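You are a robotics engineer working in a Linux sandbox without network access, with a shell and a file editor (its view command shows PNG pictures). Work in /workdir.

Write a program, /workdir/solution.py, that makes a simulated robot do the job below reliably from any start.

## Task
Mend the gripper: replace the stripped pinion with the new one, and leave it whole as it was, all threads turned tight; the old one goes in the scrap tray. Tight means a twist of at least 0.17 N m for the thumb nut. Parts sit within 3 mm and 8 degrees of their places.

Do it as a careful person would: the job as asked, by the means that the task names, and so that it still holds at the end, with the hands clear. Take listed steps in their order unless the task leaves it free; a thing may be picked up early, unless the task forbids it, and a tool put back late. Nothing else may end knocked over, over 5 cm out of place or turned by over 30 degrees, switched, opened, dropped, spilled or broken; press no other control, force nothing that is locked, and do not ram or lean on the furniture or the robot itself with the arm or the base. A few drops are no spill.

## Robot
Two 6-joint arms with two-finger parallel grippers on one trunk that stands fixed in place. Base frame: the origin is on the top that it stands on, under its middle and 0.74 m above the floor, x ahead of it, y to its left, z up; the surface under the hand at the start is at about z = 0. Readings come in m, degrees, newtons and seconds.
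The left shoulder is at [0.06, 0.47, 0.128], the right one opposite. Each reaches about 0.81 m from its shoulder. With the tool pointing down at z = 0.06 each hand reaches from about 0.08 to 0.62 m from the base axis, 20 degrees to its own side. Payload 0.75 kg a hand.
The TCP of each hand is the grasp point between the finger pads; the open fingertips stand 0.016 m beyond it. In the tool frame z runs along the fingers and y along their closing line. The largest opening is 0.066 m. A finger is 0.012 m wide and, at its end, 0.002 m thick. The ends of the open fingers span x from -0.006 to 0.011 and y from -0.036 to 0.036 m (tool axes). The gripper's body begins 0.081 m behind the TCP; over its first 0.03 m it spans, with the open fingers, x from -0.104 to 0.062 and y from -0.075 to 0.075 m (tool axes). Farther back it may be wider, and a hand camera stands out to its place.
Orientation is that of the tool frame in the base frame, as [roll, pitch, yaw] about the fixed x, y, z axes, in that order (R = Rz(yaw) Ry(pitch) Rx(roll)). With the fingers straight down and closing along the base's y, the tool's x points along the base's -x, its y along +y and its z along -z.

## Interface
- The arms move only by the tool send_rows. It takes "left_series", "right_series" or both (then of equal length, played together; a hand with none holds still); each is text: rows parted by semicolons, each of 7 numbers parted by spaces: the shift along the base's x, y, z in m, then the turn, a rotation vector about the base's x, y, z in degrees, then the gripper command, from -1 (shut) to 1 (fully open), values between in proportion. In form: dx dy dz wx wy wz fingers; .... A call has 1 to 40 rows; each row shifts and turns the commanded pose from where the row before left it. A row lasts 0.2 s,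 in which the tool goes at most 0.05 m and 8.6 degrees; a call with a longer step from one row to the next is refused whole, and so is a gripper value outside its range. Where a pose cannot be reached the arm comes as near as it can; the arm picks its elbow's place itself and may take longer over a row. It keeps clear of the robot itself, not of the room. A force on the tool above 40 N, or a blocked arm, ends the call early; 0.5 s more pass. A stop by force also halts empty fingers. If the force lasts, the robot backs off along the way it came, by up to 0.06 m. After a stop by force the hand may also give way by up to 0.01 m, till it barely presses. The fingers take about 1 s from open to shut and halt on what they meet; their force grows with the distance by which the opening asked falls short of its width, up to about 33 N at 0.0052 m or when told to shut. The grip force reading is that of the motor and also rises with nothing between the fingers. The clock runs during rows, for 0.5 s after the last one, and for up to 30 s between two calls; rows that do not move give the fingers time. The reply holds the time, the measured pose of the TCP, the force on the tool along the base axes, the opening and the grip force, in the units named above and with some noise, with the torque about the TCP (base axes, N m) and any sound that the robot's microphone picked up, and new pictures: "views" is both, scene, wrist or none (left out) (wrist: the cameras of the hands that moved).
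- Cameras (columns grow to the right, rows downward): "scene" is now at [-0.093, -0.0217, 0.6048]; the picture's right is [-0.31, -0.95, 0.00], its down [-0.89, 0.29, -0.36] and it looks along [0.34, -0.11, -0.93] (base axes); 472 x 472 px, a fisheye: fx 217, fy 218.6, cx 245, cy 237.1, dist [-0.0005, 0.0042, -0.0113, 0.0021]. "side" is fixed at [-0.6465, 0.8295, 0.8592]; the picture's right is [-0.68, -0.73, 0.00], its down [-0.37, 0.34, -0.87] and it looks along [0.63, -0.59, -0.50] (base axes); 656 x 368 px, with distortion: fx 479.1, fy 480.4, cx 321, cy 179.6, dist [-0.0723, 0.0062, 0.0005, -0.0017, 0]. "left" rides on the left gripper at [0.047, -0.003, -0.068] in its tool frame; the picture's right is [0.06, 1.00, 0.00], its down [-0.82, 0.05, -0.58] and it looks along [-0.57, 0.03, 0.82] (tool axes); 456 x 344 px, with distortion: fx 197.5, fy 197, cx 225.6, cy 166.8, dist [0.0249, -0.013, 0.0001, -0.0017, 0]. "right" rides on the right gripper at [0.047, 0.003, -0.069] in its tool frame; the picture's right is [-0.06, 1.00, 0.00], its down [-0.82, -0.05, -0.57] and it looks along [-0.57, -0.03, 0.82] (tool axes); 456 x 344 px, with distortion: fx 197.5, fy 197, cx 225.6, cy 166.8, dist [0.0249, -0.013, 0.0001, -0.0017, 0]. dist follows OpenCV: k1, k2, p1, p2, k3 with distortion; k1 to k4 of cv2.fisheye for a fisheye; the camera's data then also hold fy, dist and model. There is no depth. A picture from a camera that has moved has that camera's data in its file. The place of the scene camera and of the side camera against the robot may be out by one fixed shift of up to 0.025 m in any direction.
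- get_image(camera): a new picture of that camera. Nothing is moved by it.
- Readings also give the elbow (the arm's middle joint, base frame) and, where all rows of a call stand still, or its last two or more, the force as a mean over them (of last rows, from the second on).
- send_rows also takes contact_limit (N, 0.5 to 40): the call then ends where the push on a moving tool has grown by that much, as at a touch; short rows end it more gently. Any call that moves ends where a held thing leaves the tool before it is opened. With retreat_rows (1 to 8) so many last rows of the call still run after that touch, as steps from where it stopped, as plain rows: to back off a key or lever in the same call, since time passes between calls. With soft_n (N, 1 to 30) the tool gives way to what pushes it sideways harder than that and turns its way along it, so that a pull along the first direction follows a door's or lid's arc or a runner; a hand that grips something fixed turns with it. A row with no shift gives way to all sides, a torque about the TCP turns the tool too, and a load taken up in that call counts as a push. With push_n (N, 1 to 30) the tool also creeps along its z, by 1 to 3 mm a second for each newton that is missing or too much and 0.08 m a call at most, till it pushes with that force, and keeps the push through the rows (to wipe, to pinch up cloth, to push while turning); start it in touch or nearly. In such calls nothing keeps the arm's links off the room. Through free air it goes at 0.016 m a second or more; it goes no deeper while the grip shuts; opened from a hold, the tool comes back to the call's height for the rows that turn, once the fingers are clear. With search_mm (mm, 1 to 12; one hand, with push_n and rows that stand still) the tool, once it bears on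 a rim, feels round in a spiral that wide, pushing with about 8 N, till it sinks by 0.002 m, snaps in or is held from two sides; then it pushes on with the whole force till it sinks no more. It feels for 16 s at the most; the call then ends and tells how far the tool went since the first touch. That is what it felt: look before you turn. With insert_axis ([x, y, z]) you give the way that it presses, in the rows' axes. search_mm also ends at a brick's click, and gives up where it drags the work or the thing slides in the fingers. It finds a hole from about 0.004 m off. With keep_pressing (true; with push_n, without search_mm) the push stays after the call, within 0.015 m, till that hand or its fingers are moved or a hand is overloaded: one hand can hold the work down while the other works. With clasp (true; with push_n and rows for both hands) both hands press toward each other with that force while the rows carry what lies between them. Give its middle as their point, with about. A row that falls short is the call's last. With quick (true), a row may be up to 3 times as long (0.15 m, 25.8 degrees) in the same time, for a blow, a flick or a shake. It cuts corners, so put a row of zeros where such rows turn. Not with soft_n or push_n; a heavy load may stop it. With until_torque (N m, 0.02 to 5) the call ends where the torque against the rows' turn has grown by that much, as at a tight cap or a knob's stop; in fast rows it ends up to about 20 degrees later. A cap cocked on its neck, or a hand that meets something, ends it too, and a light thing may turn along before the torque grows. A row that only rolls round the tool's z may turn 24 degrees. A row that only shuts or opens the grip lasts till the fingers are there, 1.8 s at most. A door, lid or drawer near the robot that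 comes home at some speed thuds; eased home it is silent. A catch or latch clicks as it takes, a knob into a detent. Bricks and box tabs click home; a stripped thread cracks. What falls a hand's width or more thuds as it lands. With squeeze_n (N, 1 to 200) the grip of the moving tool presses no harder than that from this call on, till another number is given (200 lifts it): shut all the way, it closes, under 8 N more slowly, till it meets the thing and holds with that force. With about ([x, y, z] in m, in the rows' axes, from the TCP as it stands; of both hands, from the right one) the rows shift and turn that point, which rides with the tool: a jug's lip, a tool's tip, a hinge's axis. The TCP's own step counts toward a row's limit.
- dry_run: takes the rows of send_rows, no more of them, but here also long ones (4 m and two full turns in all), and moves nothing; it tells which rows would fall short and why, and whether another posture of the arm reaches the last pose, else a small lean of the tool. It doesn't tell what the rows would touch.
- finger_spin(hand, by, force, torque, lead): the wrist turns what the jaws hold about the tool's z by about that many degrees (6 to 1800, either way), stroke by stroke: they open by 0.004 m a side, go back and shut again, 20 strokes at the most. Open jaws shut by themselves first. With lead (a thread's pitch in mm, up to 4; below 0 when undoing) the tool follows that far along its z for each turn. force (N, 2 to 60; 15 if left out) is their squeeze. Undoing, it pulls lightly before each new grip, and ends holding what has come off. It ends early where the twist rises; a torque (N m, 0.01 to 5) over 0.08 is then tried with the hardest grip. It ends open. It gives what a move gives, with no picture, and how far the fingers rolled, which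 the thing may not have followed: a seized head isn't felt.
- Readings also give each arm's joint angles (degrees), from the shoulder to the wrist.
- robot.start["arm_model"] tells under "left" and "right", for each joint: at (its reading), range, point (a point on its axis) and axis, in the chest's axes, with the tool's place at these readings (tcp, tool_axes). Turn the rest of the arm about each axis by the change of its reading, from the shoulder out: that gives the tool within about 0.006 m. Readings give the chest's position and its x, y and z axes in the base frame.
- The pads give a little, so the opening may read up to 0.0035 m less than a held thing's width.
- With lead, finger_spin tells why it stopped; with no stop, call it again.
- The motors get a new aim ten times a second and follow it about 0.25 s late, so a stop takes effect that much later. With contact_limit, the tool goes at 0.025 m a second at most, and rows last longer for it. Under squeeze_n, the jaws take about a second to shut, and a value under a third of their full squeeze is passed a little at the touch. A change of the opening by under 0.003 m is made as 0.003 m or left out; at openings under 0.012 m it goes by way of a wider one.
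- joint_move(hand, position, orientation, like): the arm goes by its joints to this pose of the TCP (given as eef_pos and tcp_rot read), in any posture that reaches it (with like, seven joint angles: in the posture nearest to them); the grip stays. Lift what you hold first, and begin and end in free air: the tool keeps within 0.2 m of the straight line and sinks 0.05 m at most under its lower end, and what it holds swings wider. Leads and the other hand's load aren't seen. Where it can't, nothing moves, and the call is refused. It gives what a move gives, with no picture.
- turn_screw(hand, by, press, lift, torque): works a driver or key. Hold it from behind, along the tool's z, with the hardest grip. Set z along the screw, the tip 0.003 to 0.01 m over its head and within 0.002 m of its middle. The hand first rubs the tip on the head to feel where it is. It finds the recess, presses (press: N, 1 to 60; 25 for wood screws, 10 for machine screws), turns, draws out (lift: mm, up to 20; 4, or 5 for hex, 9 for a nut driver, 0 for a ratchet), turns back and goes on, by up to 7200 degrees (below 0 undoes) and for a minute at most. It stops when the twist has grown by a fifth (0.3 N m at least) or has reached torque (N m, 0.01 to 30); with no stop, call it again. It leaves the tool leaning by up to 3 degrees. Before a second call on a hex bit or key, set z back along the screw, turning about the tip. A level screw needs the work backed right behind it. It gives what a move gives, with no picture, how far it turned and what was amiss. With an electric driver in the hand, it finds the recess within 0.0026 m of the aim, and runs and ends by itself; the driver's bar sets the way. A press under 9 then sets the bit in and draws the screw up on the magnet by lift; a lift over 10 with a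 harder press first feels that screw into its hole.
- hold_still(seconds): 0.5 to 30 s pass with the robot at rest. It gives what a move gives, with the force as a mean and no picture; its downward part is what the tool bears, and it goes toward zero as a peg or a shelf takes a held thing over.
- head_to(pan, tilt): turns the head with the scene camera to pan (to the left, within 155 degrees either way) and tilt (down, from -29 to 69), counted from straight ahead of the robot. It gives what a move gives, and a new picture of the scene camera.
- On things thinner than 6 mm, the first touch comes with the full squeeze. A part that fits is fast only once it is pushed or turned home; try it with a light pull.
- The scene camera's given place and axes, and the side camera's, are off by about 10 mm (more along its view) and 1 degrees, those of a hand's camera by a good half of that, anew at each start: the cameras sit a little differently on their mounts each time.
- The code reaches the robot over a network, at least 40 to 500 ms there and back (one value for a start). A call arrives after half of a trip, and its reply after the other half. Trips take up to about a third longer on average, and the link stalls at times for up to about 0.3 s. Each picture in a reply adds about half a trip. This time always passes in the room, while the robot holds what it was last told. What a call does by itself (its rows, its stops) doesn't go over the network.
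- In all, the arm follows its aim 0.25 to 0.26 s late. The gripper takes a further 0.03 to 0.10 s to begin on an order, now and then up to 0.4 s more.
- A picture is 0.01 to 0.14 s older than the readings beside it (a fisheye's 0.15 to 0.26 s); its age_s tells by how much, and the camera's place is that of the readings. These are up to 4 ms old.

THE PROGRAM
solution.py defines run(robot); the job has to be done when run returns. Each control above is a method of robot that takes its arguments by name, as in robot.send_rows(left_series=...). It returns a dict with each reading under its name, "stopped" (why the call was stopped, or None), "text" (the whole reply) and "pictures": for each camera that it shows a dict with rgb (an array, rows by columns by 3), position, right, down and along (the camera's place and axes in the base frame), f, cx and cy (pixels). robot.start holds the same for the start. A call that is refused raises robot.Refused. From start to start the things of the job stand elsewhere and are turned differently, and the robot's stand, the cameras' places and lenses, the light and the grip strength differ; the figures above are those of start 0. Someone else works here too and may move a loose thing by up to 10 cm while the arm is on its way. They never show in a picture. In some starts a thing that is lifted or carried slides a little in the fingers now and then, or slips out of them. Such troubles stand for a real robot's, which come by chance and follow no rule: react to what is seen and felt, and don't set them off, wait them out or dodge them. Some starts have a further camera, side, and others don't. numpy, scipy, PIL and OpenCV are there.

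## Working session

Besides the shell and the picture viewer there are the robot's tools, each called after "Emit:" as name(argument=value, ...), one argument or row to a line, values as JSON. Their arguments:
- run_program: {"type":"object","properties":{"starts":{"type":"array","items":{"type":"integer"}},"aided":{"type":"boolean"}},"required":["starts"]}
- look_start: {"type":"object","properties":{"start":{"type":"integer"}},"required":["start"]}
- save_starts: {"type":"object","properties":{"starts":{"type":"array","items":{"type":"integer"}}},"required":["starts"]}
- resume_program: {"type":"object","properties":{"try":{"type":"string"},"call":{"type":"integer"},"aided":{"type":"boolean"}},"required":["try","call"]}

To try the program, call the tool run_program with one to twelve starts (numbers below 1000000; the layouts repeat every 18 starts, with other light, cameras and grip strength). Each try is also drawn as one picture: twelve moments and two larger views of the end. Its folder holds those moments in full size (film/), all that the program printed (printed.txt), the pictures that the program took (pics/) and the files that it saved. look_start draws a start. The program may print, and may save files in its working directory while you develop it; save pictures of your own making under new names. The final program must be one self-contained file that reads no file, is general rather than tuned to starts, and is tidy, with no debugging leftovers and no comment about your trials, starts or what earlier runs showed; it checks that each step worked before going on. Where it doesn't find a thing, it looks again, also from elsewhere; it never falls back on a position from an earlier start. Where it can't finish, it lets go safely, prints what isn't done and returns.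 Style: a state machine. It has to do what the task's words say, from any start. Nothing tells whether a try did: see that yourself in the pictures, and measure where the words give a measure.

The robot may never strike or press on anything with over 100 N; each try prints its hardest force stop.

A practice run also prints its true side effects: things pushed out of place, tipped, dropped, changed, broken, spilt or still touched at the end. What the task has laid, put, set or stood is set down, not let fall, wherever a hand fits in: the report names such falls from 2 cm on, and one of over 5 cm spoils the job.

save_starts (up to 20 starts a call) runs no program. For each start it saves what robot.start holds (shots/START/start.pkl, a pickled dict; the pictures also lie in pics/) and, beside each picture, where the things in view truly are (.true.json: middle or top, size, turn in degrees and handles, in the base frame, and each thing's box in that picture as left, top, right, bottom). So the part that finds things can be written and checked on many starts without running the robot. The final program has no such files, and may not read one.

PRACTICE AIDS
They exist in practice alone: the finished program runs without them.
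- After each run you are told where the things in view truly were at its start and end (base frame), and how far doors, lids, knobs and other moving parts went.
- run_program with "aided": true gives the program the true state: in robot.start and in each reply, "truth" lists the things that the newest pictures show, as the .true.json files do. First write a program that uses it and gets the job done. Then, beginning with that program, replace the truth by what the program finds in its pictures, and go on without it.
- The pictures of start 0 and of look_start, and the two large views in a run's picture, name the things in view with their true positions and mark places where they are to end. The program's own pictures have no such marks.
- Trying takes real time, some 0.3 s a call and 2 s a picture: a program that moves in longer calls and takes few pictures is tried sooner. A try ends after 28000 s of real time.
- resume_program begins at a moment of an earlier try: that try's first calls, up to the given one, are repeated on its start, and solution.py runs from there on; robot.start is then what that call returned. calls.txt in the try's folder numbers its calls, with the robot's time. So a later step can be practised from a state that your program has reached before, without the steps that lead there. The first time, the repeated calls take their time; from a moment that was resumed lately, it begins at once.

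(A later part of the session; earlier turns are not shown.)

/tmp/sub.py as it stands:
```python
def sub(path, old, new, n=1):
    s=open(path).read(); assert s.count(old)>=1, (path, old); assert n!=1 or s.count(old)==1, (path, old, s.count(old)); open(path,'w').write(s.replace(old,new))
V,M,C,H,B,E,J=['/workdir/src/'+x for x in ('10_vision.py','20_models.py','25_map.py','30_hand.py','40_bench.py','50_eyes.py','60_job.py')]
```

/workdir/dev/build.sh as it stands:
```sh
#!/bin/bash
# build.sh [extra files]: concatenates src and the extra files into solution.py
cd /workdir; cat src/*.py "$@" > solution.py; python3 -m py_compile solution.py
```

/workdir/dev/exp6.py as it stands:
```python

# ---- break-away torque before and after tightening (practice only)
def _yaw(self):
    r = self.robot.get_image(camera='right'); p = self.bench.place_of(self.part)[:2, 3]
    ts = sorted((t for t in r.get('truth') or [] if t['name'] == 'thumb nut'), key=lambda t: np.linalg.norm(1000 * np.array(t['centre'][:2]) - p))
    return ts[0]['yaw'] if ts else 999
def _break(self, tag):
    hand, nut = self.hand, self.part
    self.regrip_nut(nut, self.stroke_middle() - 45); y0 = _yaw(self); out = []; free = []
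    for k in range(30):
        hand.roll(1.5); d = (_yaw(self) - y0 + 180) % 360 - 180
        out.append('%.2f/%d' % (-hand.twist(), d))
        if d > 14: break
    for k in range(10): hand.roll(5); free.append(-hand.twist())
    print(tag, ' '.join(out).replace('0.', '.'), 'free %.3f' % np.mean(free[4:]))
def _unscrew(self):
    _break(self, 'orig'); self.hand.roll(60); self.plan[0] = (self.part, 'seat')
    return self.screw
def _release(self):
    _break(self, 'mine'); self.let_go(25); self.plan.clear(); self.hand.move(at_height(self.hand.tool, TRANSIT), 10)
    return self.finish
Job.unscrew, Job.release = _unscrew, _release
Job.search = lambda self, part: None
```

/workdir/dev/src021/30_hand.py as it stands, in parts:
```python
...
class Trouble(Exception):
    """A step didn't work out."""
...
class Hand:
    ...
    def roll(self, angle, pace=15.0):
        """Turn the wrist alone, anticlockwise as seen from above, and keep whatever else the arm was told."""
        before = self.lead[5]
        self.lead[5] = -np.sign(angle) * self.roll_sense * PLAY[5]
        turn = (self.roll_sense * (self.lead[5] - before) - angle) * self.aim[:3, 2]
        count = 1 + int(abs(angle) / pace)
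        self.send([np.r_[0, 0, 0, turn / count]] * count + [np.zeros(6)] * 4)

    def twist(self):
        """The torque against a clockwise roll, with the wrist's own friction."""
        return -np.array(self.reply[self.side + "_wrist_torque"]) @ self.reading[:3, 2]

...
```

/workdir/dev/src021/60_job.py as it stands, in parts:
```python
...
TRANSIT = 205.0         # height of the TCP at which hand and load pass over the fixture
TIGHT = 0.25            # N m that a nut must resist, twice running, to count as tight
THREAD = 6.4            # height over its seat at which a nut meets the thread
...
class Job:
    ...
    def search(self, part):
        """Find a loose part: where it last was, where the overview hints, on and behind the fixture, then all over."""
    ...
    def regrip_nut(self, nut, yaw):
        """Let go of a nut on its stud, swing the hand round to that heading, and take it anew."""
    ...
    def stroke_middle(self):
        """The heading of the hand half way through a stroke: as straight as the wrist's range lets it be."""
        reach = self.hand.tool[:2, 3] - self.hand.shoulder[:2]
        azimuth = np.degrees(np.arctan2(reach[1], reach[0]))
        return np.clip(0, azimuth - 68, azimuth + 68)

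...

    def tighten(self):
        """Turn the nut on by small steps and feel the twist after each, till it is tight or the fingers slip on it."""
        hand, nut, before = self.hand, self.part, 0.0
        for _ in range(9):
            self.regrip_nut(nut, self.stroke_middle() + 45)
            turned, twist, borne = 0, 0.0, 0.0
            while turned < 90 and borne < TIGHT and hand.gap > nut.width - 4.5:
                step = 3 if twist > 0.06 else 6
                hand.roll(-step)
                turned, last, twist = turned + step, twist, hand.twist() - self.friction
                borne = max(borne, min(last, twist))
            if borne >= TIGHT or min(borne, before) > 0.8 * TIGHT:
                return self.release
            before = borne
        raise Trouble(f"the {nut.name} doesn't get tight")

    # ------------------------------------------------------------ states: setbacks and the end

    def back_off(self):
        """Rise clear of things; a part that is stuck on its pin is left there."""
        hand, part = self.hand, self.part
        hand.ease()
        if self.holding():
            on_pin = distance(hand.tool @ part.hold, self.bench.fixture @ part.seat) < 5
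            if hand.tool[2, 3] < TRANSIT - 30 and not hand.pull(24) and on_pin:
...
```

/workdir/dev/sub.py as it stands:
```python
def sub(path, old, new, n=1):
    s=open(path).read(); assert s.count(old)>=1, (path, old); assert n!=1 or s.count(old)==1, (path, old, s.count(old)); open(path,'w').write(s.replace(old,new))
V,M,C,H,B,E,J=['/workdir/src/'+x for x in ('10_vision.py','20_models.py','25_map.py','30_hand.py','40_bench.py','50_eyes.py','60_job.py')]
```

Emit:
run_program(
  starts=[220,221,222,223,224],
  aided=true,
)

```text
start 220: the program ran to its end; ended at 1156 s after 1010 calls; force stops 4, the hardest at 53 N; side effects: none; picture: runs/023_start220/film.png
truly, at the start (base frame, m): new pinion middle [0.238, 0.217, 0.01], turned 164.0 degrees; bridge plate middle [0.14, 0.03, 0.11], turned -90.0 degrees; thumb nut middle [0.104, 0.03, 0.124], turned -90.0 degrees; thumb nut middle [0.176, 0.03, 0.124], turned -90.0 degrees; stripped pinion middle [0.14, 0.03, 0.084], turned -90.0 degrees; scrap tray top [0.152, -0.21, 0.004], turned -116.0 degrees; leaflet middle [0.392, 0.046, 0.133], turned -87.0 degrees; scrap tray middle [0.152, -0.21, 0.016], turned -116.0 degrees; peg stand middle [0.16, 0.27, 0.012], turned -90.0 degrees
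truly, at the end (base frame, m): new pinion middle [0.238, 0.217, 0.01], turned 164.0 degrees; bridge plate middle [0.14, 0.03, 0.11], turned -90.0 degrees; thumb nut middle [0.104, 0.03, 0.124], turned -90.0 degrees; thumb nut middle [0.176, 0.03, 0.124], turned -175.0 degrees; stripped pinion middle [0.14, 0.03, 0.084], turned -90.0 degrees; scrap tray top [0.152, -0.21, 0.004], turned -116.0 degrees; peg stand middle [0.16, 0.27, 0.012], turned -90.0 degrees; scrap tray middle [0.152, -0.21, 0.016], turned -116.0 degrees; light switch rocker middle [0.586, -0.486, 0.453], turned to 7.0 degrees (shut -7.0, open 7.0); second light switch rocker middle [0.586, -0.513, 0.453], turned to 7.0 degrees (shut -7.0, open 7.0); leaflet middle [0.392, 0.046, 0.133], turned -87.0 degrees
truly, parts that move: light switch rocker turns from -7 (shut) to 7 (open) degrees: 7 at the start, 7 to 7 on the way, 7 at the end; second light switch rocker turns from -7 (shut) to 7 (open) degrees: 7 at the start, 7 to 7 on the way, 7 at the end
orig .09/1 .10/2 .08/4 .02/6 .07/7 .10/9 .05/10 .06/12 .08/13 .05/15 free 0.061
round 0 angle 13.0 46.0 max 0.60 gf 33.7
round 1 angle 46.0 54.0 max 0.64 gf 33.5
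_tighten: the right arm was stopped: stopped in row 3 (right hand): the force on the tool passed its limit at 46 N (the readings are from after the stop); the commanded pose is now the measured one
round 0 angle 54.0 58.0 max 0.58 gf 33.5
_tighten: the right arm was stopped: stopped in row 4 (right hand): the held thing left the tool; the commanded pose is now the measured one
round 0 angle 59.0 63.0 max 0.57 gf 33.5
_tighten: the right arm was stopped: stopped in row 3 (right hand): the force on the tool passed its limit at 50 N (the readings are from after the stop); the commanded pose is now the measured one
round 0 angle 63.0 67.0 max 0.63 gf 33.7
_tighten: the right arm was stopped: stopped in row 10 (right hand): the force on the tool passed its limit at 46 N (the readings are from after the stop); the commanded pose is now the measured one
_tighten: the right arm was stopped: stopped in row 4 (right hand): the held thing left the tool; the commanded pose is now the measured one
round 0 angle 72.0 77.0 max 0.72 gf 33.6
_tighten: the right arm was stopped: stopped in row 4 (right hand): the held thing left the tool; the commanded pose is now the measured one
round 0 angle 77.0 80.0 max 0.72 gf 33.5
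_tighten: the right arm was stopped: stopped in row 3 (right hand): the force on the tool passed its limit at 53 N (the readings are from after the stop); the commanded pose is now the measured one
round 0 angle 80.0 82.0 max 0.61 gf 33.7
_tighten: the right arm was stopped: stopped in row 4 (right hand): the held thing left the tool; the commanded pose is now the measured one
_tighten: the right arm was stopped: stopped in row 5 (right hand): the held thing left the tool; the commanded pose is now the measured one
Not done: the far thumb nut is still to be fitted.
Not done: the near thumb nut is still to be taken off.
Not done: the bridge plate is still to be taken off.
Not done: the bush is still to be taken off.
Not done: the stripped pinion is still to be put in the scrap tray.
Not done: the new pinion is still to be fitted.
Not done: the bush is still to be fitted.
Not done: the bridge plate is still to be fitted.
Not done: the far thumb nut is still to be fitted.
Not done: the near thumb nut is still to be fitted.
left 10 looks 63 calls 1010 real 1513 cpu 23

start 221: the program ran to its end; ended at 1360 s after 1065 calls; force stops 4, the hardest at 49 N; side effects: none; picture: runs/023_start221/film.png
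truly, at the start (base frame, m): new pinion middle [0.232, 0.005, 0.01], turned -78.0 degrees; bridge plate middle [0.14, 0.03, 0.11], turned -90.0 degrees; thumb nut middle [0.104, 0.03, 0.124], turned -90.0 degrees; thumb nut middle [0.176, 0.03, 0.124], turned -90.0 degrees; scrap tray top [0.151, -0.142, 0.004], turned -80.0 degrees; leaflet middle [0.382, -0.055, 0.133], turned -87.0 degrees; scrap tray middle [0.151, -0.142, 0.016], turned -80.0 degrees; peg stand middle [0.16, 0.27, 0.012], turned -90.0 degrees
truly, at the end (base frame, m): new pinion middle [0.232, 0.005, 0.01], turned -78.0 degrees; bridge plate middle [0.14, 0.03, 0.11], turned -90.0 degrees; thumb nut middle [0.104, 0.03, 0.124], turned -90.0 degrees; thumb nut middle [0.176, 0.03, 0.124], turned 180.0 degrees; scrap tray top [0.151, -0.142, 0.004], turned -80.0 degrees; peg stand middle [0.16, 0.27, 0.012], turned -90.0 degrees; light switch rocker middle [0.586, -0.486, 0.453], turned to 7.0 degrees (shut -7.0, open 7.0); second light switch rocker middle [0.586, -0.513, 0.453], turned to 7.0 degrees (shut -7.0, open 7.0); scrap tray middle [0.151, -0.142, 0.016], turned -80.0 degrees; leaflet middle [0.382, -0.055, 0.133], turned -87.0 degrees
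truly, parts that move: light switch rocker turns from -7 (shut) to 7 (open) degrees: 7 at the start, 7 to 7 on the way, 7 at the end; second light switch rocker turns from -7 (shut) to 7 (open) degrees: 7 at the start, 7 to 7 on the way, 7 at the end
orig .09/1 .07/3 .10/4 .07/6 .08/7 .09/8 .07/10 .08/12 .07/13 .05/14 .08/16 free 0.062
round 0 angle 25.0 45.0 max 0.58 gf 33.8
round 1 angle 45.0 54.0 max 0.61 gf 33.6
_tighten: the right arm was stopped: stopped in row 10 (right hand): the force on the tool passed its limit at 46 N (the readings are from after the stop); the commanded pose is now the measured one
round 0 angle 53.0 60.0 max 0.64 gf 33.6
_tighten: the right arm was stopped: stopped in row 3 (right hand): the force on the tool passed its limit at 40 N (the readings are from after the stop); the commanded pose is now the measured one
round 0 angle 60.0 65.0 max 0.64 gf 33.5
round 1 angle 65.0 70.0 max 0.70 gf 33.6
_tighten: the right arm was stopped: stopped in row 3 (right hand): the force on the tool passed its limit at 49 N (the readings are from after the stop); the commanded pose is now the measured one
_tighten: the right arm was stopped: stopped in row 5 (right hand): the held thing left the tool; the commanded pose is now the measured one
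_tighten: the right arm was stopped: stopped in row 3 (right hand): the held thing left the tool; the commanded pose is now the measured one
_tighten: the right arm was stopped: stopped in row 5 (right hand): the held thing left the tool; the commanded pose is now the measured one
round 0 angle 82.0 86.0 max 0.69 gf 33.6
_tighten: the right arm was stopped: stopped in row 8 (right hand): the force on the tool passed its limit at 46 N (the readings are from after the stop); the commanded pose is now the measured one
round 0 angle 86.0 88.0 max 0.80 gf 33.7
_tighten: the right arm was stopped: stopped in row 3 (right hand): the held thing left the tool; the commanded pose is now the measured one
_tighten: the right arm was stopped: stopped in row 5 (right hand): the held thing left the tool; the commanded pose is now the measured one
Not done: the far thumb nut is still to be fitted.
Not done: the near thumb nut is still to be taken off.
Not done: the bridge plate is still to be taken off.
Not done: the bush is still to be taken off.
Not done: the stripped pinion is still to be put in the scrap tray.
Not done: the new pinion is still to be fitted.
Not done: the bush is still to be fitted.
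Not done: the bridge plate is still to be fitted.
Not done: the far thumb nut is still to be fitted.
Not done: the near thumb nut is still to be fitted.
left 10 looks 64 calls 1065 real 1795 cpu 23

start 222: the program ran to its end; ended at 1244 s after 940 calls; force stops 6, the hardest at 48 N; side effects: none; picture: runs/023_start222/film.png
truly, at the start (base frame, m): new pinion middle [0.279, 0.019, 0.01], turned -83.0 degrees; bridge plate middle [0.19, 0.03, 0.11], turned -90.0 degrees; thumb nut middle [0.154, 0.03, 0.124], turned -90.0 degrees; thumb nut middle [0.226, 0.03, 0.124], turned -90.0 degrees; stripped pinion middle [0.19, 0.03, 0.084], turned -90.0 degrees; scrap tray top [0.298, -0.202, 0.004], turned -104.0 degrees; scrap tray middle [0.298, -0.202, 0.016], turned -104.0 degrees; peg stand middle [0.21, 0.27, 0.012], turned -90.0 degrees; leaflet middle [0.513, -0.022, 0.133], turned -90.0 degrees
truly, at the end (base frame, m): new pinion middle [0.279, 0.019, 0.01], turned -83.0 degrees; bridge plate middle [0.19, 0.03, 0.11], turned -90.0 degrees; thumb nut middle [0.154, 0.03, 0.124], turned -90.0 degrees; thumb nut middle [0.226, 0.03, 0.124], turned -175.0 degrees; stripped pinion middle [0.19, 0.03, 0.084], turned -90.0 degrees; scrap tray top [0.298, -0.202, 0.004], turned -104.0 degrees; peg stand middle [0.21, 0.27, 0.012], turned -90.0 degrees; scrap tray middle [0.298, -0.202, 0.016], turned -104.0 degrees; light switch rocker middle [0.636, -0.486, 0.453], turned to 7.0 degrees (shut -7.0, open 7.0); second light switch rocker middle [0.636, -0.513, 0.453], turned to 7.0 degrees (shut -7.0, open 7.0)
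truly, parts that move: light switch rocker turns from -7 (shut) to 7 (open) degrees: 7 at the start, 7 to 7 on the way, 7 at the end; second light switch rocker turns from -7 (shut) to 7 (open) degrees: 7 at the start, 7 to 7 on the way, 7 at the end
orig .07/1 .10/3 .06/4 .07/6 .08/8 .10/9 .08/11 .08/12 .09/13 .06/15 free 0.049
round 0 angle 24.0 47.0 max 0.54 gf 33.5
_tighten: the right arm was stopped: stopped in row 10 (right hand): the force on the tool passed its limit at 41 N (the readings are from after the stop); the commanded pose is now the measured one
_tighten: the right arm was stopped: stopped in row 4 (right hand): the held thing left the tool; the commanded pose is now the measured one
round 0 angle 55.0 63.0 max 0.76 gf 33.6
_tighten: the right arm was stopped: stopped in row 2 (right hand): the force on the tool passed its limit at 43 N (the readings are from after the stop); the commanded pose is now the measured one
round 0 angle 63.0 67.0 max 0.60 gf 33.8
_tighten: the right arm was stopped: stopped in row 3 (right hand): the force on the tool passed its limit at 41 N (the readings are from after the stop); the commanded pose is now the measured one
round 0 angle 68.0 71.0 max 0.62 gf 33.6
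_tighten: the right arm was stopped: stopped in row 11 (right hand): the force on the tool passed its limit at 46 N (the readings are from after the stop); the commanded pose is now the measured one
round 0 angle 72.0 75.0 max 0.57 gf 33.6
_tighten: the right arm was stopped: stopped in row 3 (right hand): the force on the tool passed its limit at 45 N (the readings are from after the stop); the commanded pose is now the measured one
round 0 angle 75.0 78.0 max 0.75 gf 33.7
_tighten: the right arm was stopped: stopped in row 3 (right hand): the force on the tool passed its limit at 48 N (the readings are from after the stop); the commanded pose is now the measured one
_tighten: the right arm was stopped: stopped in row 2 (right hand): the held thing left the tool; the commanded pose is now the measured one
_tighten: the right arm was stopped: stopped in row 4 (right hand): the held thing left the tool; the commanded pose is now the measured one
Not done: the far thumb nut is still to be fitted.
Not done: the near thumb nut is still to be taken off.
Not done: the bridge plate is still to be taken off.
Not done: the bush is still to be taken off.
Not done: the stripped pinion is still to be put in the scrap tray.
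Not done: the new pinion is still to be fitted.
Not done: the bush is still to be fitted.
Not done: the bridge plate is still to be fitted.
Not done: the far thumb nut is still to be fitted.
Not done: the near thumb nut is still to be fitted.
left 10 looks 64 calls 940 real 1604 cpu 22

start 223: the program ran to its end; ended at 1153 s after 994 calls; force stops 5, the hardest at 47 N; side effects: none; picture: runs/023_start223/film.png
truly, at the start (base frame, m): new pinion middle [0.091, 0.22, 0.01], turned -127.0 degrees; bridge plate middle [0.14, 0.03, 0.11], turned -90.0 degrees; thumb nut middle [0.104, 0.03, 0.124], turned -90.0 degrees; thumb nut middle [0.176, 0.03, 0.124], turned -90.0 degrees; stripped pinion middle [0.14, 0.03, 0.084], turned -90.0 degrees; scrap tray top [0.119, -0.185, 0.004], turned -117.0 degrees; leaflet middle [0.419, -0.015, 0.133], turned -77.0 degrees; peg stand middle [0.16, 0.27, 0.012], turned -90.0 degrees; scrap tray middle [0.119, -0.185, 0.016], turned -117.0 degrees
truly, at the end (base frame, m): new pinion middle [0.091, 0.22, 0.01], turned -127.0 degrees; bridge plate middle [0.14, 0.03, 0.11], turned -90.0 degrees; thumb nut middle [0.104, 0.03, 0.124], turned -90.0 degrees; thumb nut middle [0.176, 0.03, 0.124], turned -176.0 degrees; stripped pinion middle [0.14, 0.03, 0.084], turned -90.0 degrees; scrap tray top [0.119, -0.185, 0.004], turned -117.0 degrees; peg stand middle [0.16, 0.27, 0.012], turned -90.0 degrees; light switch rocker middle [0.586, -0.486, 0.453], turned to 7.0 degrees (shut -7.0, open 7.0); second light switch rocker middle [0.586, -0.513, 0.453], turned to 7.0 degrees (shut -7.0, open 7.0); scrap tray middle [0.119, -0.185, 0.016], turned -117.0 degrees
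truly, parts that move: light switch rocker turns from -7 (shut) to 7 (open) degrees: 7 at the start, 7 to 7 on the way, 7 at the end; second light switch rocker turns from -7 (shut) to 7 (open) degrees: 7 at the start, 7 to 7 on the way, 7 at the end
orig .09/1 .09/3 .09/4 .09/6 .05/7 .06/9 .04/10 .07/12 .07/13 .06/15 free 0.056
round 0 angle 13.0 46.0 max 0.65 gf 33.8
round 1 angle 45.0 54.0 max 0.61 gf 33.8
_tighten: the right arm was stopped: stopped in row 3 (right hand): the force on the tool passed its limit at 43 N (the readings are from after the stop); the commanded pose is now the measured one
round 0 angle 53.0 59.0 max 0.60 gf 33.5
_tighten: the right arm was stopped: stopped in row 3 (right hand): the force on the tool passed its limit at 47 N (the readings are from after the stop); the commanded pose is now the measured one
round 0 angle 59.0 63.0 max 0.69 gf 33.6
_tighten: the right arm was stopped: stopped in row 2 (right hand): the force on the tool passed its limit at 45 N (the readings are from after the stop); the commanded pose is now the measured one
round 0 angle 64.0 67.0 max 0.65 gf 33.7
_tighten: the right arm was stopped: stopped in row 3 (right hand): the force on the tool passed its limit at 46 N (the readings are from after the stop); the commanded pose is now the measured one
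round 0 angle 67.0 72.0 max 0.73 gf 33.6
_tighten: the right arm was stopped: stopped in row 3 (right hand): the force on the tool passed its limit at 44 N (the readings are from after the stop); the commanded pose is now the measured one
_tighten: the right arm was stopped: stopped in row 5 (right hand): the held thing left the tool; the commanded pose is now the measured one
_tighten: the right arm was stopped: stopped in row 4 (right hand): the held thing left the tool; the commanded pose is now the measured one
_tighten: the right arm was stopped: stopped in row 5 (right hand): the held thing left the tool; the commanded pose is now the measured one
round 0 angle 83.0 86.0 max 0.73 gf 33.5
_tighten: the right arm was stopped: stopped in row 3 (right hand): the held thing left the tool; the commanded pose is now the measured one
Not done: the far thumb nut is still to be fitted.
Not done: the near thumb nut is still to be taken off.
Not done: the bridge plate is still to be taken off.
Not done: the bush is still to be taken off.
Not done: the stripped pinion is still to be put in the scrap tray.
Not done: the new pinion is still to be fitted.
Not done: the bush is still to be fitted.
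Not done: the bridge plate is still to be fitted.
Not done: the far thumb nut is still to be fitted.
Not done: the near thumb nut is still to be fitted.
left 10 looks 65 calls 994 real 1550 cpu 27

start 224: the program ran to its end; ended at 1147 s after 995 calls; force stops 5, the hardest at 47 N; side effects: none; picture: runs/023_start224/film.png
truly, at the start (base frame, m): new pinion middle [0.209, 0.324, 0.01], turned 11.0 degrees; bridge plate middle [0.14, 0.03, 0.11], turned -90.0 degrees; thumb nut middle [0.104, 0.03, 0.124], turned -90.0 degrees; thumb nut middle [0.176, 0.03, 0.124], turned -90.0 degrees; scrap tray top [0.161, -0.261, 0.004], turned -56.0 degrees; leaflet middle [0.448, 0.095, 0.133], turned -89.0 degrees; peg stand middle [0.209, 0.268, 0.012], turned -75.0 degrees; scrap tray middle [0.161, -0.261, 0.016], turned -56.0 degrees
truly, at the end (base frame, m): new pinion middle [0.209, 0.324, 0.01], turned 11.0 degrees; bridge plate middle [0.14, 0.03, 0.11], turned -90.0 degrees; thumb nut middle [0.104, 0.03, 0.124], turned -90.0 degrees; thumb nut middle [0.176, 0.03, 0.124], turned -176.0 degrees; scrap tray top [0.161, -0.261, 0.004], turned -56.0 degrees; peg stand middle [0.209, 0.268, 0.012], turned -75.0 degrees; scrap tray middle [0.161, -0.261, 0.016], turned -56.0 degrees; light switch rocker middle [0.586, -0.486, 0.453], turned to 7.0 degrees (shut -7.0, open 7.0); second light switch rocker middle [0.586, -0.513, 0.453], turned to 7.0 degrees (shut -7.0, open 7.0); leaflet middle [0.448, 0.095, 0.133], turned -89.0 degrees
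truly, parts that move: light switch rocker turns from -7 (shut) to 7 (open) degrees: 7 at the start, 7 to 7 on the way, 7 at the end; second light switch rocker turns from -7 (shut) to 7 (open) degrees: 7 at the start, 7 to 7 on the way, 7 at the end
orig .10/2 .08/3 .10/5 .12/6 .08/8 .07/9 .05/11 .08/12 .05/14 .05/15 free 0.041
round 0 angle 13.0 46.0 max 0.64 gf 33.4
round 1 angle 46.0 54.0 max 0.54 gf 33.7
_tighten: the right arm was stopped: stopped in row 3 (right hand): the force on the tool passed its limit at 47 N (the readings are from after the stop); the commanded pose is now the measured one
round 0 angle 54.0 61.0 max 0.59 gf 33.4
_tighten: the right arm was stopped: stopped in row 2 (right hand): the force on the tool passed its limit at 44 N (the readings are from after the stop); the commanded pose is now the measured one
round 0 angle 61.0 65.0 max 0.55 gf 33.5
_tighten: the right arm was stopped: stopped in row 3 (right hand): the force on the tool passed its limit at 42 N (the readings are from after the stop); the commanded pose is now the measured one
round 0 angle 65.0 69.0 max 0.67 gf 33.5
_tighten: the right arm was stopped: stopped in row 9 (right hand): the force on the tool passed its limit at 47 N (the readings are from after the stop); the commanded pose is now the measured one
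round 0 angle 69.0 73.0 max 0.77 gf 33.6
_tighten: the right arm was stopped: stopped in row 3 (right hand): the force on the tool passed its limit at 45 N (the readings are from after the stop); the commanded pose is now the measured one
round 0 angle 73.0 77.0 max 0.80 gf 33.7
_tighten: the right arm was stopped: stopped in row 4 (right hand): the held thing left the tool; the commanded pose is now the measured one
_tighten: the right arm was stopped: stopped in row 4 (right hand): the held thing left the tool; the commanded pose is now the measured one
_tighten: the right arm was stopped: stopped in row 3 (right hand): the held thing left the tool; the commanded pose is now the measured one
_tighten: the right arm was stopped: stopped in row 5 (right hand): the held thing left the tool; the commanded pose is now the measured one
Not done: the far thumb nut is still to be fitted.
Not done: the near thumb nut is still to be taken off.
Not done: the bridge plate is still to be taken off.
Not done: the bush is still to be taken off.
Not done: the stripped pinion is still to be put in the scrap tray.
Not done: the new pinion is still to be fitted.
Not done: the bush is still to be fitted.
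Not done: the bridge plate is still to be fitted.
Not done: the far thumb nut is still to be fitted.
Not done: the near thumb nut is still to be fitted.
left 10 looks 64 calls 995 real 1467 cpu 22
```

```bash
cd /workdir && grep -h "TEXT" runs/023_*/log.txt | sed 's/[0-9.]\+/N/g' | sort | uniq -c | sort -rn | head -5; for s in 220 221 222 223 224; do awk '/^STATE . tighten/{f=1} /TROUBLE/{exit} f' runs/023_start$s/log.txt | grep "^    t " | python3 -c "
import sys,re
pat=re.compile(r'p \[\s*([-\d.]+)\s+([-\d.]+)\s+([-\d.]+)\s*\].*gap ([\d.]+) .*F \[([-\d.]+), ([-\d.]+), ([-\d.]+)\] tw ([-\d.]+)')
R=[list(map(float,pat.search(l).groups())) for l in sys.stdin]
R=R[:75]
print($s); print(' '.join('|' if r[3]>28 else '%02d/%.1f'%(100*r[7],r[3]) for r in R))
print('  F',' '.join('%.0f'%((r[4]**2+r[5]**2+r[6]**2)**.5) for r in R if r[3]<28))
"; done
```

```text
   2423       TEXT stops so far: N, the hardest at N N
220

  F 
221

  F 
222

  F 
223

  F 
224

  F 
```

```bash
cd /workdir && grep "STATE\|TROUBLE" runs/023_start220/log.txt | head -8 | cut -c1-100; for s in 220 221 222 223 224; do awk '/^STATE . screw/{f=1} /TROUBLE/{exit} f' runs/023_start$s/log.txt | grep "^    t " | python3 -c "
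import sys,re
pat=re.compile(r'p \[\s*([-\d.]+)\s+([-\d.]+)\s+([-\d.]+)\s*\].*gap ([\d.]+) .*F \[([-\d.]+), ([-\d.]+), ([-\d.]+)\] tw ([-\d.]+)')
R=[list(map(float,pat.search(l).groups())) for l in sys.stdin]
R=R[8:62]
print($s); print(' '.join('|' if r[3]>28 else '%02d/%.1f'%(100*r[7],r[3]) for r in R))
print('  F',' '.join('%.0f'%((r[4]**2+r[5]**2+r[6]**2)**.5) for r in R if r[3]<28))
"; done
```

```text
STATE 0 survey far thumb nut loose t 0.0 calls 2
STATE 1 register far thumb nut loose t 17.5 calls 15
STATE 2 take_off far thumb nut loose t 49.9 calls 31
STATE 3 screw far thumb nut seat t 124.8 calls 87
STATE 4 recover far thumb nut seat t 286.0 calls 244
STATE 5 locate far thumb nut seat t 291.8 calls 247
STATE 6 take_off far thumb nut seat t 299.7 calls 252
STATE 7 screw far thumb nut seat t 307.3 calls 259
220
02/23.5 02/23.5 07/23.5 09/23.5 07/23.5 05/23.3 11/23.3 18/23.3 01/23.3 | | | -2/23.5 18/23.5 25/23.5 17/23.5 09/23.0 19/22.8 24/22.8 21/22.8 30/22.8 31/22.8 30/22.8 40/22.8 42/22.8 40/22.8 47/22.8 46/23.0 48/23.3 44/23.3 40/23.5 39/23.5 12/23.5 30/23.3 25/23.0 25/22.8 26/22.6 33/22.6 36/22.6 26/22.1 49/21.8 60/21.8 36/21.6 03/21.4 | | | | | 02/23.8 31/23.8 28/23.8 24/23.5 16/23.5
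  F 19 16 10 16 16 14 12 17 12 14 13 10 9 11 6 17 22 3 4 1 2 2 3 3 6 20 19 14 8 11 12 21 18 10 9 4 6 7 16 4 12 5 18 5 23 7
221
03/23.6 05/23.6 07/23.6 08/23.6 08/23.6 08/23.6 08/23.6 12/23.6 28/23.6 00/23.6 | | | | | -3/23.9 28/23.9 32/23.9 26/23.9 26/23.9 26/23.6 17/23.6 10/23.2 17/22.8 22/22.8 39/22.8 38/22.8 41/22.8 42/22.8 51/23.2 45/23.2 49/23.2 40/23.6 38/23.6 43/23.6 19/23.6 45/23.2 27/22.8 23/22.4 30/22.4 37/22.4 38/22.4 42/22.0 57/22.0 34/21.3 09/20.5 -1/20.5 | | | | | -3/23.9 24/23.6
  F 8 8 8 7 7 10 7 5 5 22 12 7 7 6 13 8 11 7 7 7 1 7 2 8 8 16 9 10 12 16 15 6 5 5 19 20 21 4 9 8 15 12 2 3
222
06/23.9 06/23.9 06/23.9 09/23.9 08/23.9 13/23.9 26/23.9 -1/23.9 | | | | | -2/23.9 27/23.9 19/23.6 20/23.6 17/23.2 09/22.8 23/22.8 34/22.8 34/22.8 40/22.8 42/22.8 48/22.8 47/22.8 48/23.2 50/23.2 47/23.2 42/23.6 39/23.6 40/23.6 19/23.6 34/23.2 24/23.2 27/22.8 30/22.4 31/22.4 33/22.4 15/22.0 48/22.0 54/22.0 15/21.3 18/20.5 00/20.5 | | | | | | | | |
  F 1 4 30 9 12 8 5 1 6 26 22 15 17 1 20 24 17 27 2 1 3 6 10 9 13 4 4 19 13 23 23 11 17 7 6 10 8 8 10 28
223
02/23.5 06/23.5 07/23.5 04/23.3 06/23.3 17/23.3 00/23.3 | | | 01/23.5 17/23.5 17/23.5 11/23.5 13/23.0 17/22.8 21/22.8 23/22.8 27/22.8 30/22.8 27/22.8 33/22.8 41/22.8 42/22.8 44/23.0 41/23.0 41/23.3 43/23.5 41/23.5 16/23.3 38/23.3 26/22.8 24/22.6 27/22.3 28/22.3 34/22.3 32/21.8 52/21.8 65/21.8 65/21.8 37/21.1 -1/21.1 | | | | 02/23.8 28/23.8 27/23.8 20/23.5 11/23.0 07/22.8 28/22.8 40/22.8
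  F 7 21 8 7 4 8 21 14 1 3 7 6 1 9 3 4 11 18 22 8 22 9 20 9 3 19 19 15 12 16 2 10 18 2 5 4 12 12 7 2 6 1 1 6 1 1 22
224
06/23.3 07/23.3 04/23.3 07/23.3 05/23.3 20/23.3 02/22.9 | | | | | | -3/23.7 14/23.7 21/23.7 12/22.9 19/22.9 20/22.9 26/22.9 28/22.9 25/22.9 34/22.9 33/22.9 39/22.9 40/22.9 41/22.9 48/22.9 43/22.9 46/23.3 40/23.3 41/23.7 35/23.7 14/23.3 37/23.3 25/22.9 28/22.6 28/22.6 32/22.6 34/22.6 35/21.8 53/21.8 64/21.8 31/21.5 -5/21.1 | | | | -3/23.7 28/23.7 28/23.7 20/23.7 19/23.3
  F 5 8 4 20 22 20 19 7 5 6 6 5 5 10 10 9 9 10 9 9 10 19 8 20 12 11 10 19 15 5 3 14 14 13 18 3 4 12 9 4 3 5 4 13
```

```bash
cd /workdir && python3 - <<'EOF'
exec(open('/workdir/dev/sub.py').read())
s=open(J).read()
a=s.index('    def tighten(self):'); b=s.index('    # ------------------------------------------------------------ states: setbacks')
s=s[:a]+'''    def tighten(self):
        """Turn the nut on by small steps and feel the twist after each; where the fingers slip, take it anew."""
        hand, nut, spare = self.hand, self.part, 0.15
        for _ in range(9):
            self.regrip_nut(nut, self.stroke_middle() + 45)
            width, twists = hand.gap, [0.0]
            while len(twists) < 20 and hand.gap > width - 1.4:
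                hand.roll(-3 if twists[-1] > 0.06 else -6)
                twists.append(hand.twist() - self.friction)
                if min(twists[-2:]) >= TIGHT + spare:
                    return self.release
            if max(twists) > TIGHT:
                spare = max(spare - 0.05, 0.05)
        raise Trouble(f"the {nut.name} doesn't get tight")

'''+s[b:]
open(J,'w').write(s)
sub(J,"TIGHT = 0.25            # N m that a nut must resist, twice running, to count as tight","TIGHT = 0.17            # N m that a nut must resist, with something to spare")
EOF
dev/build.sh dev/log.py dev/exp6.py
```

```text
(no output)
```

Emit:
run_program(
  starts=[222,223,225,226,227,228],
  aided=true,
)

```text
start 222: the program ran to its end; ended at 260 s after 164 calls; force stops 0; side effects: none; picture: runs/024_start222/film.png
truly, at the start (base frame, m): new pinion middle [0.279, 0.019, 0.01], turned -83.0 degrees; bridge plate middle [0.19, 0.03, 0.11], turned -90.0 degrees; thumb nut middle [0.154, 0.03, 0.124], turned -90.0 degrees; thumb nut middle [0.226, 0.03, 0.124], turned -90.0 degrees; stripped pinion middle [0.19, 0.03, 0.084], turned -90.0 degrees; scrap tray top [0.298, -0.202, 0.004], turned -104.0 degrees; scrap tray middle [0.298, -0.202, 0.016], turned -104.0 degrees; peg stand middle [0.21, 0.27, 0.012], turned -90.0 degrees; leaflet middle [0.513, -0.022, 0.133], turned -90.0 degrees
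truly, at the end (base frame, m): new pinion middle [0.279, 0.019, 0.01], turned -83.0 degrees; bridge plate middle [0.19, 0.03, 0.11], turned -90.0 degrees; thumb nut middle [0.154, 0.03, 0.124], turned -90.0 degrees; thumb nut middle [0.226, 0.03, 0.124], turned -57.0 degrees; stripped pinion middle [0.19, 0.03, 0.084], turned -90.0 degrees; scrap tray top [0.298, -0.202, 0.004], turned -104.0 degrees; peg stand middle [0.21, 0.27, 0.012], turned -90.0 degrees; scrap tray middle [0.298, -0.202, 0.016], turned -104.0 degrees; light switch rocker middle [0.636, -0.486, 0.453], turned to 7.0 degrees (shut -7.0, open 7.0); second light switch rocker middle [0.636, -0.513, 0.453], turned to 7.0 degrees (shut -7.0, open 7.0)
truly, parts that move: light switch rocker turns from -7 (shut) to 7 (open) degrees: 7 at the start, 7 to 7 on the way, 7 at the end; second light switch rocker turns from -7 (shut) to 7 (open) degrees: 7 at the start, 7 to 7 on the way, 7 at the end
orig .10/1 .06/3 .09/4 .10/6 .12/7 .10/9 .08/10 .07/12 .05/13 .03/15 free 0.064
mine .30/1 .34/2 .32/4 .29/5 .29/6 .27/8 .26/10 .22/11 .20/13 .19/14 .16/16 free 0.082
left 0 looks 12 calls 164 real 332 cpu 8

start 223: the program ran to its end; ended at 271 s after 194 calls; force stops 0; side effects: none; picture: runs/024_start223/film.png
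truly, at the start (base frame, m): new pinion middle [0.091, 0.22, 0.01], turned -127.0 degrees; bridge plate middle [0.14, 0.03, 0.11], turned -90.0 degrees; thumb nut middle [0.104, 0.03, 0.124], turned -90.0 degrees; thumb nut middle [0.176, 0.03, 0.124], turned -90.0 degrees; stripped pinion middle [0.14, 0.03, 0.084], turned -90.0 degrees; scrap tray top [0.119, -0.185, 0.004], turned -117.0 degrees; leaflet middle [0.419, -0.015, 0.133], turned -77.0 degrees; peg stand middle [0.16, 0.27, 0.012], turned -90.0 degrees; scrap tray middle [0.119, -0.185, 0.016], turned -117.0 degrees
truly, at the end (base frame, m): new pinion middle [0.091, 0.22, 0.01], turned -127.0 degrees; bridge plate middle [0.14, 0.03, 0.11], turned -90.0 degrees; thumb nut middle [0.104, 0.03, 0.124], turned -90.0 degrees; thumb nut middle [0.176, 0.03, 0.124], turned -60.0 degrees; stripped pinion middle [0.14, 0.03, 0.084], turned -90.0 degrees; scrap tray top [0.119, -0.185, 0.004], turned -117.0 degrees; peg stand middle [0.16, 0.27, 0.012], turned -90.0 degrees; light switch rocker middle [0.586, -0.486, 0.453], turned to 7.0 degrees (shut -7.0, open 7.0); second light switch rocker middle [0.586, -0.513, 0.453], turned to 7.0 degrees (shut -7.0, open 7.0); scrap tray middle [0.119, -0.185, 0.016], turned -117.0 degrees
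truly, parts that move: light switch rocker turns from -7 (shut) to 7 (open) degrees: 7 at the start, 7 to 7 on the way, 7 at the end; second light switch rocker turns from -7 (shut) to 7 (open) degrees: 7 at the start, 7 to 7 on the way, 7 at the end
orig .10/1 .10/3 .08/4 .09/6 .05/7 .10/9 .09/10 .07/12 .06/13 .08/15 free 0.072
mine .27/1 .26/1 .30/2 .28/2 .25/3 .25/3 .20/4 .22/4 .18/5 .15/5 .17/5 .14/5 .07/6 .07/6 .06/6 .16/6 .24/7 .28/8 .27/9 .25/11 .22/12 .20/14 .20/15 free 0.069
left 0 looks 12 calls 194 real 387 cpu 9

start 225: the program ran to its end; ended at 314 s after 199 calls; force stops 0; side effects: none; picture: runs/024_start225/film.png
truly, at the start (base frame, m): new pinion middle [0.231, 0.185, 0.016], turned -162.0 degrees; bridge plate middle [0.14, 0.03, 0.11], turned -90.0 degrees; thumb nut middle [0.104, 0.03, 0.124], turned -90.0 degrees; thumb nut middle [0.176, 0.03, 0.124], turned -90.0 degrees; scrap tray top [0.22, -0.175, 0.004], turned -94.0 degrees; leaflet middle [0.404, 0.121, 0.133], turned -92.0 degrees; scrap tray middle [0.22, -0.175, 0.016], turned -94.0 degrees; peg stand middle [0.229, 0.238, 0.012], turned -114.0 degrees
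truly, at the end (base frame, m): new pinion middle [0.231, 0.185, 0.016], turned -162.0 degrees; bridge plate middle [0.14, 0.03, 0.11], turned -90.0 degrees; thumb nut middle [0.104, 0.03, 0.124], turned -90.0 degrees; thumb nut middle [0.176, 0.03, 0.124], turned -60.0 degrees; scrap tray top [0.22, -0.175, 0.004], turned -94.0 degrees; peg stand middle [0.229, 0.238, 0.012], turned -114.0 degrees; scrap tray middle [0.22, -0.175, 0.016], turned -94.0 degrees; light switch rocker middle [0.586, -0.486, 0.453], turned to 7.0 degrees (shut -7.0, open 7.0); second light switch rocker middle [0.586, -0.513, 0.453], turned to 7.0 degrees (shut -7.0, open 7.0); leaflet middle [0.404, 0.121, 0.133], turned -92.0 degrees
truly, parts that move: light switch rocker turns from -7 (shut) to 7 (open) degrees: 7 at the start, 7 to 7 on the way, 7 at the end; second light switch rocker turns from -7 (shut) to 7 (open) degrees: 7 at the start, 7 to 7 on the way, 7 at the end
orig .12/1 .09/3 .10/4 .07/6 .07/7 .04/9 .07/10 .06/12 .09/14 .03/15 free 0.054
mine .22/0 .28/1 .29/2 .24/2 .21/3 .21/3 .19/3 .16/4 .18/4 .14/4 .11/4 .09/5 .09/5 .20/5 .20/5 .25/6 .23/7 .35/7 .30/9 .28/10 .23/12 .28/14 .24/15 free 0.059
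left 0 looks 12 calls 199 real 424 cpu 7

start 226: the program ran to its end; ended at 221 s after 159 calls; force stops 0; side effects: none; picture: runs/024_start226/film.png
truly, at the start (base frame, m): new pinion middle [0.139, 0.24, 0.01], turned -126.0 degrees; bridge plate middle [0.14, -0.07, 0.11], turned -90.0 degrees; thumb nut middle [0.104, -0.07, 0.124], turned -90.0 degrees; thumb nut middle [0.176, -0.07, 0.124], turned -90.0 degrees; scrap tray top [0.185, -0.271, 0.004], turned -78.0 degrees; light switch rocker middle [0.586, -0.586, 0.453], turned to 7.0 degrees (shut -7.0, open 7.0); second light switch rocker middle [0.586, -0.613, 0.453], turned to 7.0 degrees (shut -7.0, open 7.0); scrap tray middle [0.185, -0.271, 0.016], turned -78.0 degrees
truly, at the end (base frame, m): new pinion middle [0.139, 0.24, 0.01], turned -126.0 degrees; bridge plate middle [0.14, -0.07, 0.11], turned -90.0 degrees; thumb nut middle [0.104, -0.07, 0.124], turned -90.0 degrees; thumb nut middle [0.176, -0.07, 0.124], turned -58.0 degrees; scrap tray top [0.185, -0.271, 0.004], turned -78.0 degrees; scrap tray middle [0.185, -0.271, 0.016], turned -78.0 degrees; peg stand middle [0.16, 0.17, 0.012], turned -90.0 degrees; light switch rocker middle [0.586, -0.586, 0.453], turned to 7.0 degrees (shut -7.0, open 7.0); second light switch rocker middle [0.586, -0.613, 0.453], turned to 7.0 degrees (shut -7.0, open 7.0)
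truly, parts that move: light switch rocker turns from -7 (shut) to 7 (open) degrees: 7 at the start, 7 to 7 on the way, 7 at the end; second light switch rocker turns from -7 (shut) to 7 (open) degrees: 7 at the start, 7 to 7 on the way, 7 at the end
orig .06/1 .08/3 .11/4 .01/6 .01/8 .11/9 .09/10 .08/12 .09/13 .12/15 free 0.060
mine .37/1 .26/2 .31/4 .25/6 .22/7 .26/9 .20/10 .19/12 .19/13 .17/15 free 0.049
left 0 looks 12 calls 159 real 313 cpu 8

start 227: the program ran to its end; ended at 231 s after 165 calls; force stops 0; side effects: none; picture: runs/024_start227/film.png
truly, at the start (base frame, m): new pinion middle [0.106, 0.169, 0.01], turned -171.0 degrees; bridge plate middle [0.14, 0.03, 0.11], turned -90.0 degrees; thumb nut middle [0.104, 0.03, 0.124], turned -90.0 degrees; thumb nut middle [0.176, 0.03, 0.124], turned -90.0 degrees; scrap tray top [0.075, -0.263, 0.004], turned -59.0 degrees; leaflet middle [0.394, 0.006, 0.133], turned -80.0 degrees; peg stand middle [0.16, 0.27, 0.012], turned -90.0 degrees; scrap tray middle [0.075, -0.263, 0.016], turned -59.0 degrees
truly, at the end (base frame, m): new pinion middle [0.106, 0.169, 0.01], turned -171.0 degrees; bridge plate middle [0.14, 0.03, 0.11], turned -90.0 degrees; thumb nut middle [0.104, 0.03, 0.124], turned -90.0 degrees; thumb nut middle [0.176, 0.03, 0.124], turned -57.0 degrees; scrap tray top [0.075, -0.263, 0.004], turned -59.0 degrees; peg stand middle [0.16, 0.27, 0.012], turned -90.0 degrees; scrap tray middle [0.075, -0.263, 0.016], turned -59.0 degrees; light switch rocker middle [0.586, -0.486, 0.453], turned to 7.0 degrees (shut -7.0, open 7.0); second light switch rocker middle [0.586, -0.513, 0.453], turned to 7.0 degrees (shut -7.0, open 7.0)
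truly, parts that move: light switch rocker turns from -7 (shut) to 7 (open) degrees: 7 at the start, 7 to 7 on the way, 7 at the end; second light switch rocker turns from -7 (shut) to 7 (open) degrees: 7 at the start, 7 to 7 on the way, 7 at the end
orig .08/2 .06/3 .08/5 .06/6 .05/7 .10/9 .05/11 .07/12 .07/14 .06/15 free 0.064
mine .23/0 .29/2 .27/3 .27/4 .25/6 .23/7 .20/9 .22/10 .20/12 .18/13 .18/15 free 0.059
left 0 looks 12 calls 165 real 301 cpu 8

start 228: the program ran to its end; ended at 276 s after 199 calls; force stops 0; side effects: none; picture: runs/024_start228/film.png
truly, at the start (base frame, m): new pinion middle [0.07, 0.24, 0.01], turned 91.0 degrees; bridge plate middle [0.14, 0.03, 0.11], turned -90.0 degrees; thumb nut middle [0.104, 0.03, 0.124], turned -90.0 degrees; thumb nut middle [0.176, 0.03, 0.124], turned -90.0 degrees; scrap tray top [0.076, -0.236, 0.004], turned -113.0 degrees; leaflet middle [0.377, -0.021, 0.133], turned -79.0 degrees; peg stand middle [0.16, 0.27, 0.012], turned -90.0 degrees; scrap tray middle [0.076, -0.236, 0.016], turned -113.0 degrees
truly, at the end (base frame, m): new pinion middle [0.07, 0.24, 0.01], turned 91.0 degrees; bridge plate middle [0.14, 0.03, 0.11], turned -90.0 degrees; thumb nut middle [0.104, 0.03, 0.124], turned -90.0 degrees; thumb nut middle [0.176, 0.03, 0.124], turned -60.0 degrees; scrap tray top [0.076, -0.236, 0.004], turned -113.0 degrees; peg stand middle [0.16, 0.27, 0.012], turned -90.0 degrees; scrap tray middle [0.076, -0.236, 0.016], turned -113.0 degrees; light switch rocker middle [0.586, -0.486, 0.453], turned to 7.0 degrees (shut -7.0, open 7.0); second light switch rocker middle [0.586, -0.513, 0.453], turned to 7.0 degrees (shut -7.0, open 7.0)
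truly, parts that move: light switch rocker turns from -7 (shut) to 7 (open) degrees: 7 at the start, 7 to 7 on the way, 7 at the end; second light switch rocker turns from -7 (shut) to 7 (open) degrees: 7 at the start, 7 to 7 on the way, 7 at the end
orig .09/1 .07/3 .06/5 .10/6 .08/7 .06/9 .07/10 .05/12 .05/13 .06/15 free 0.058
mine .21/1 .25/1 .23/1 .22/2 .25/2 .21/3 .21/3 .18/3 .18/4 .13/4 .12/4 .13/4 .17/4 .20/5 .26/5 .24/6 .29/7 .32/8 .27/10 .26/11 .23/13 .23/14 .22/16 free 0.067
left 0 looks 12 calls 199 real 387 cpu 8
```

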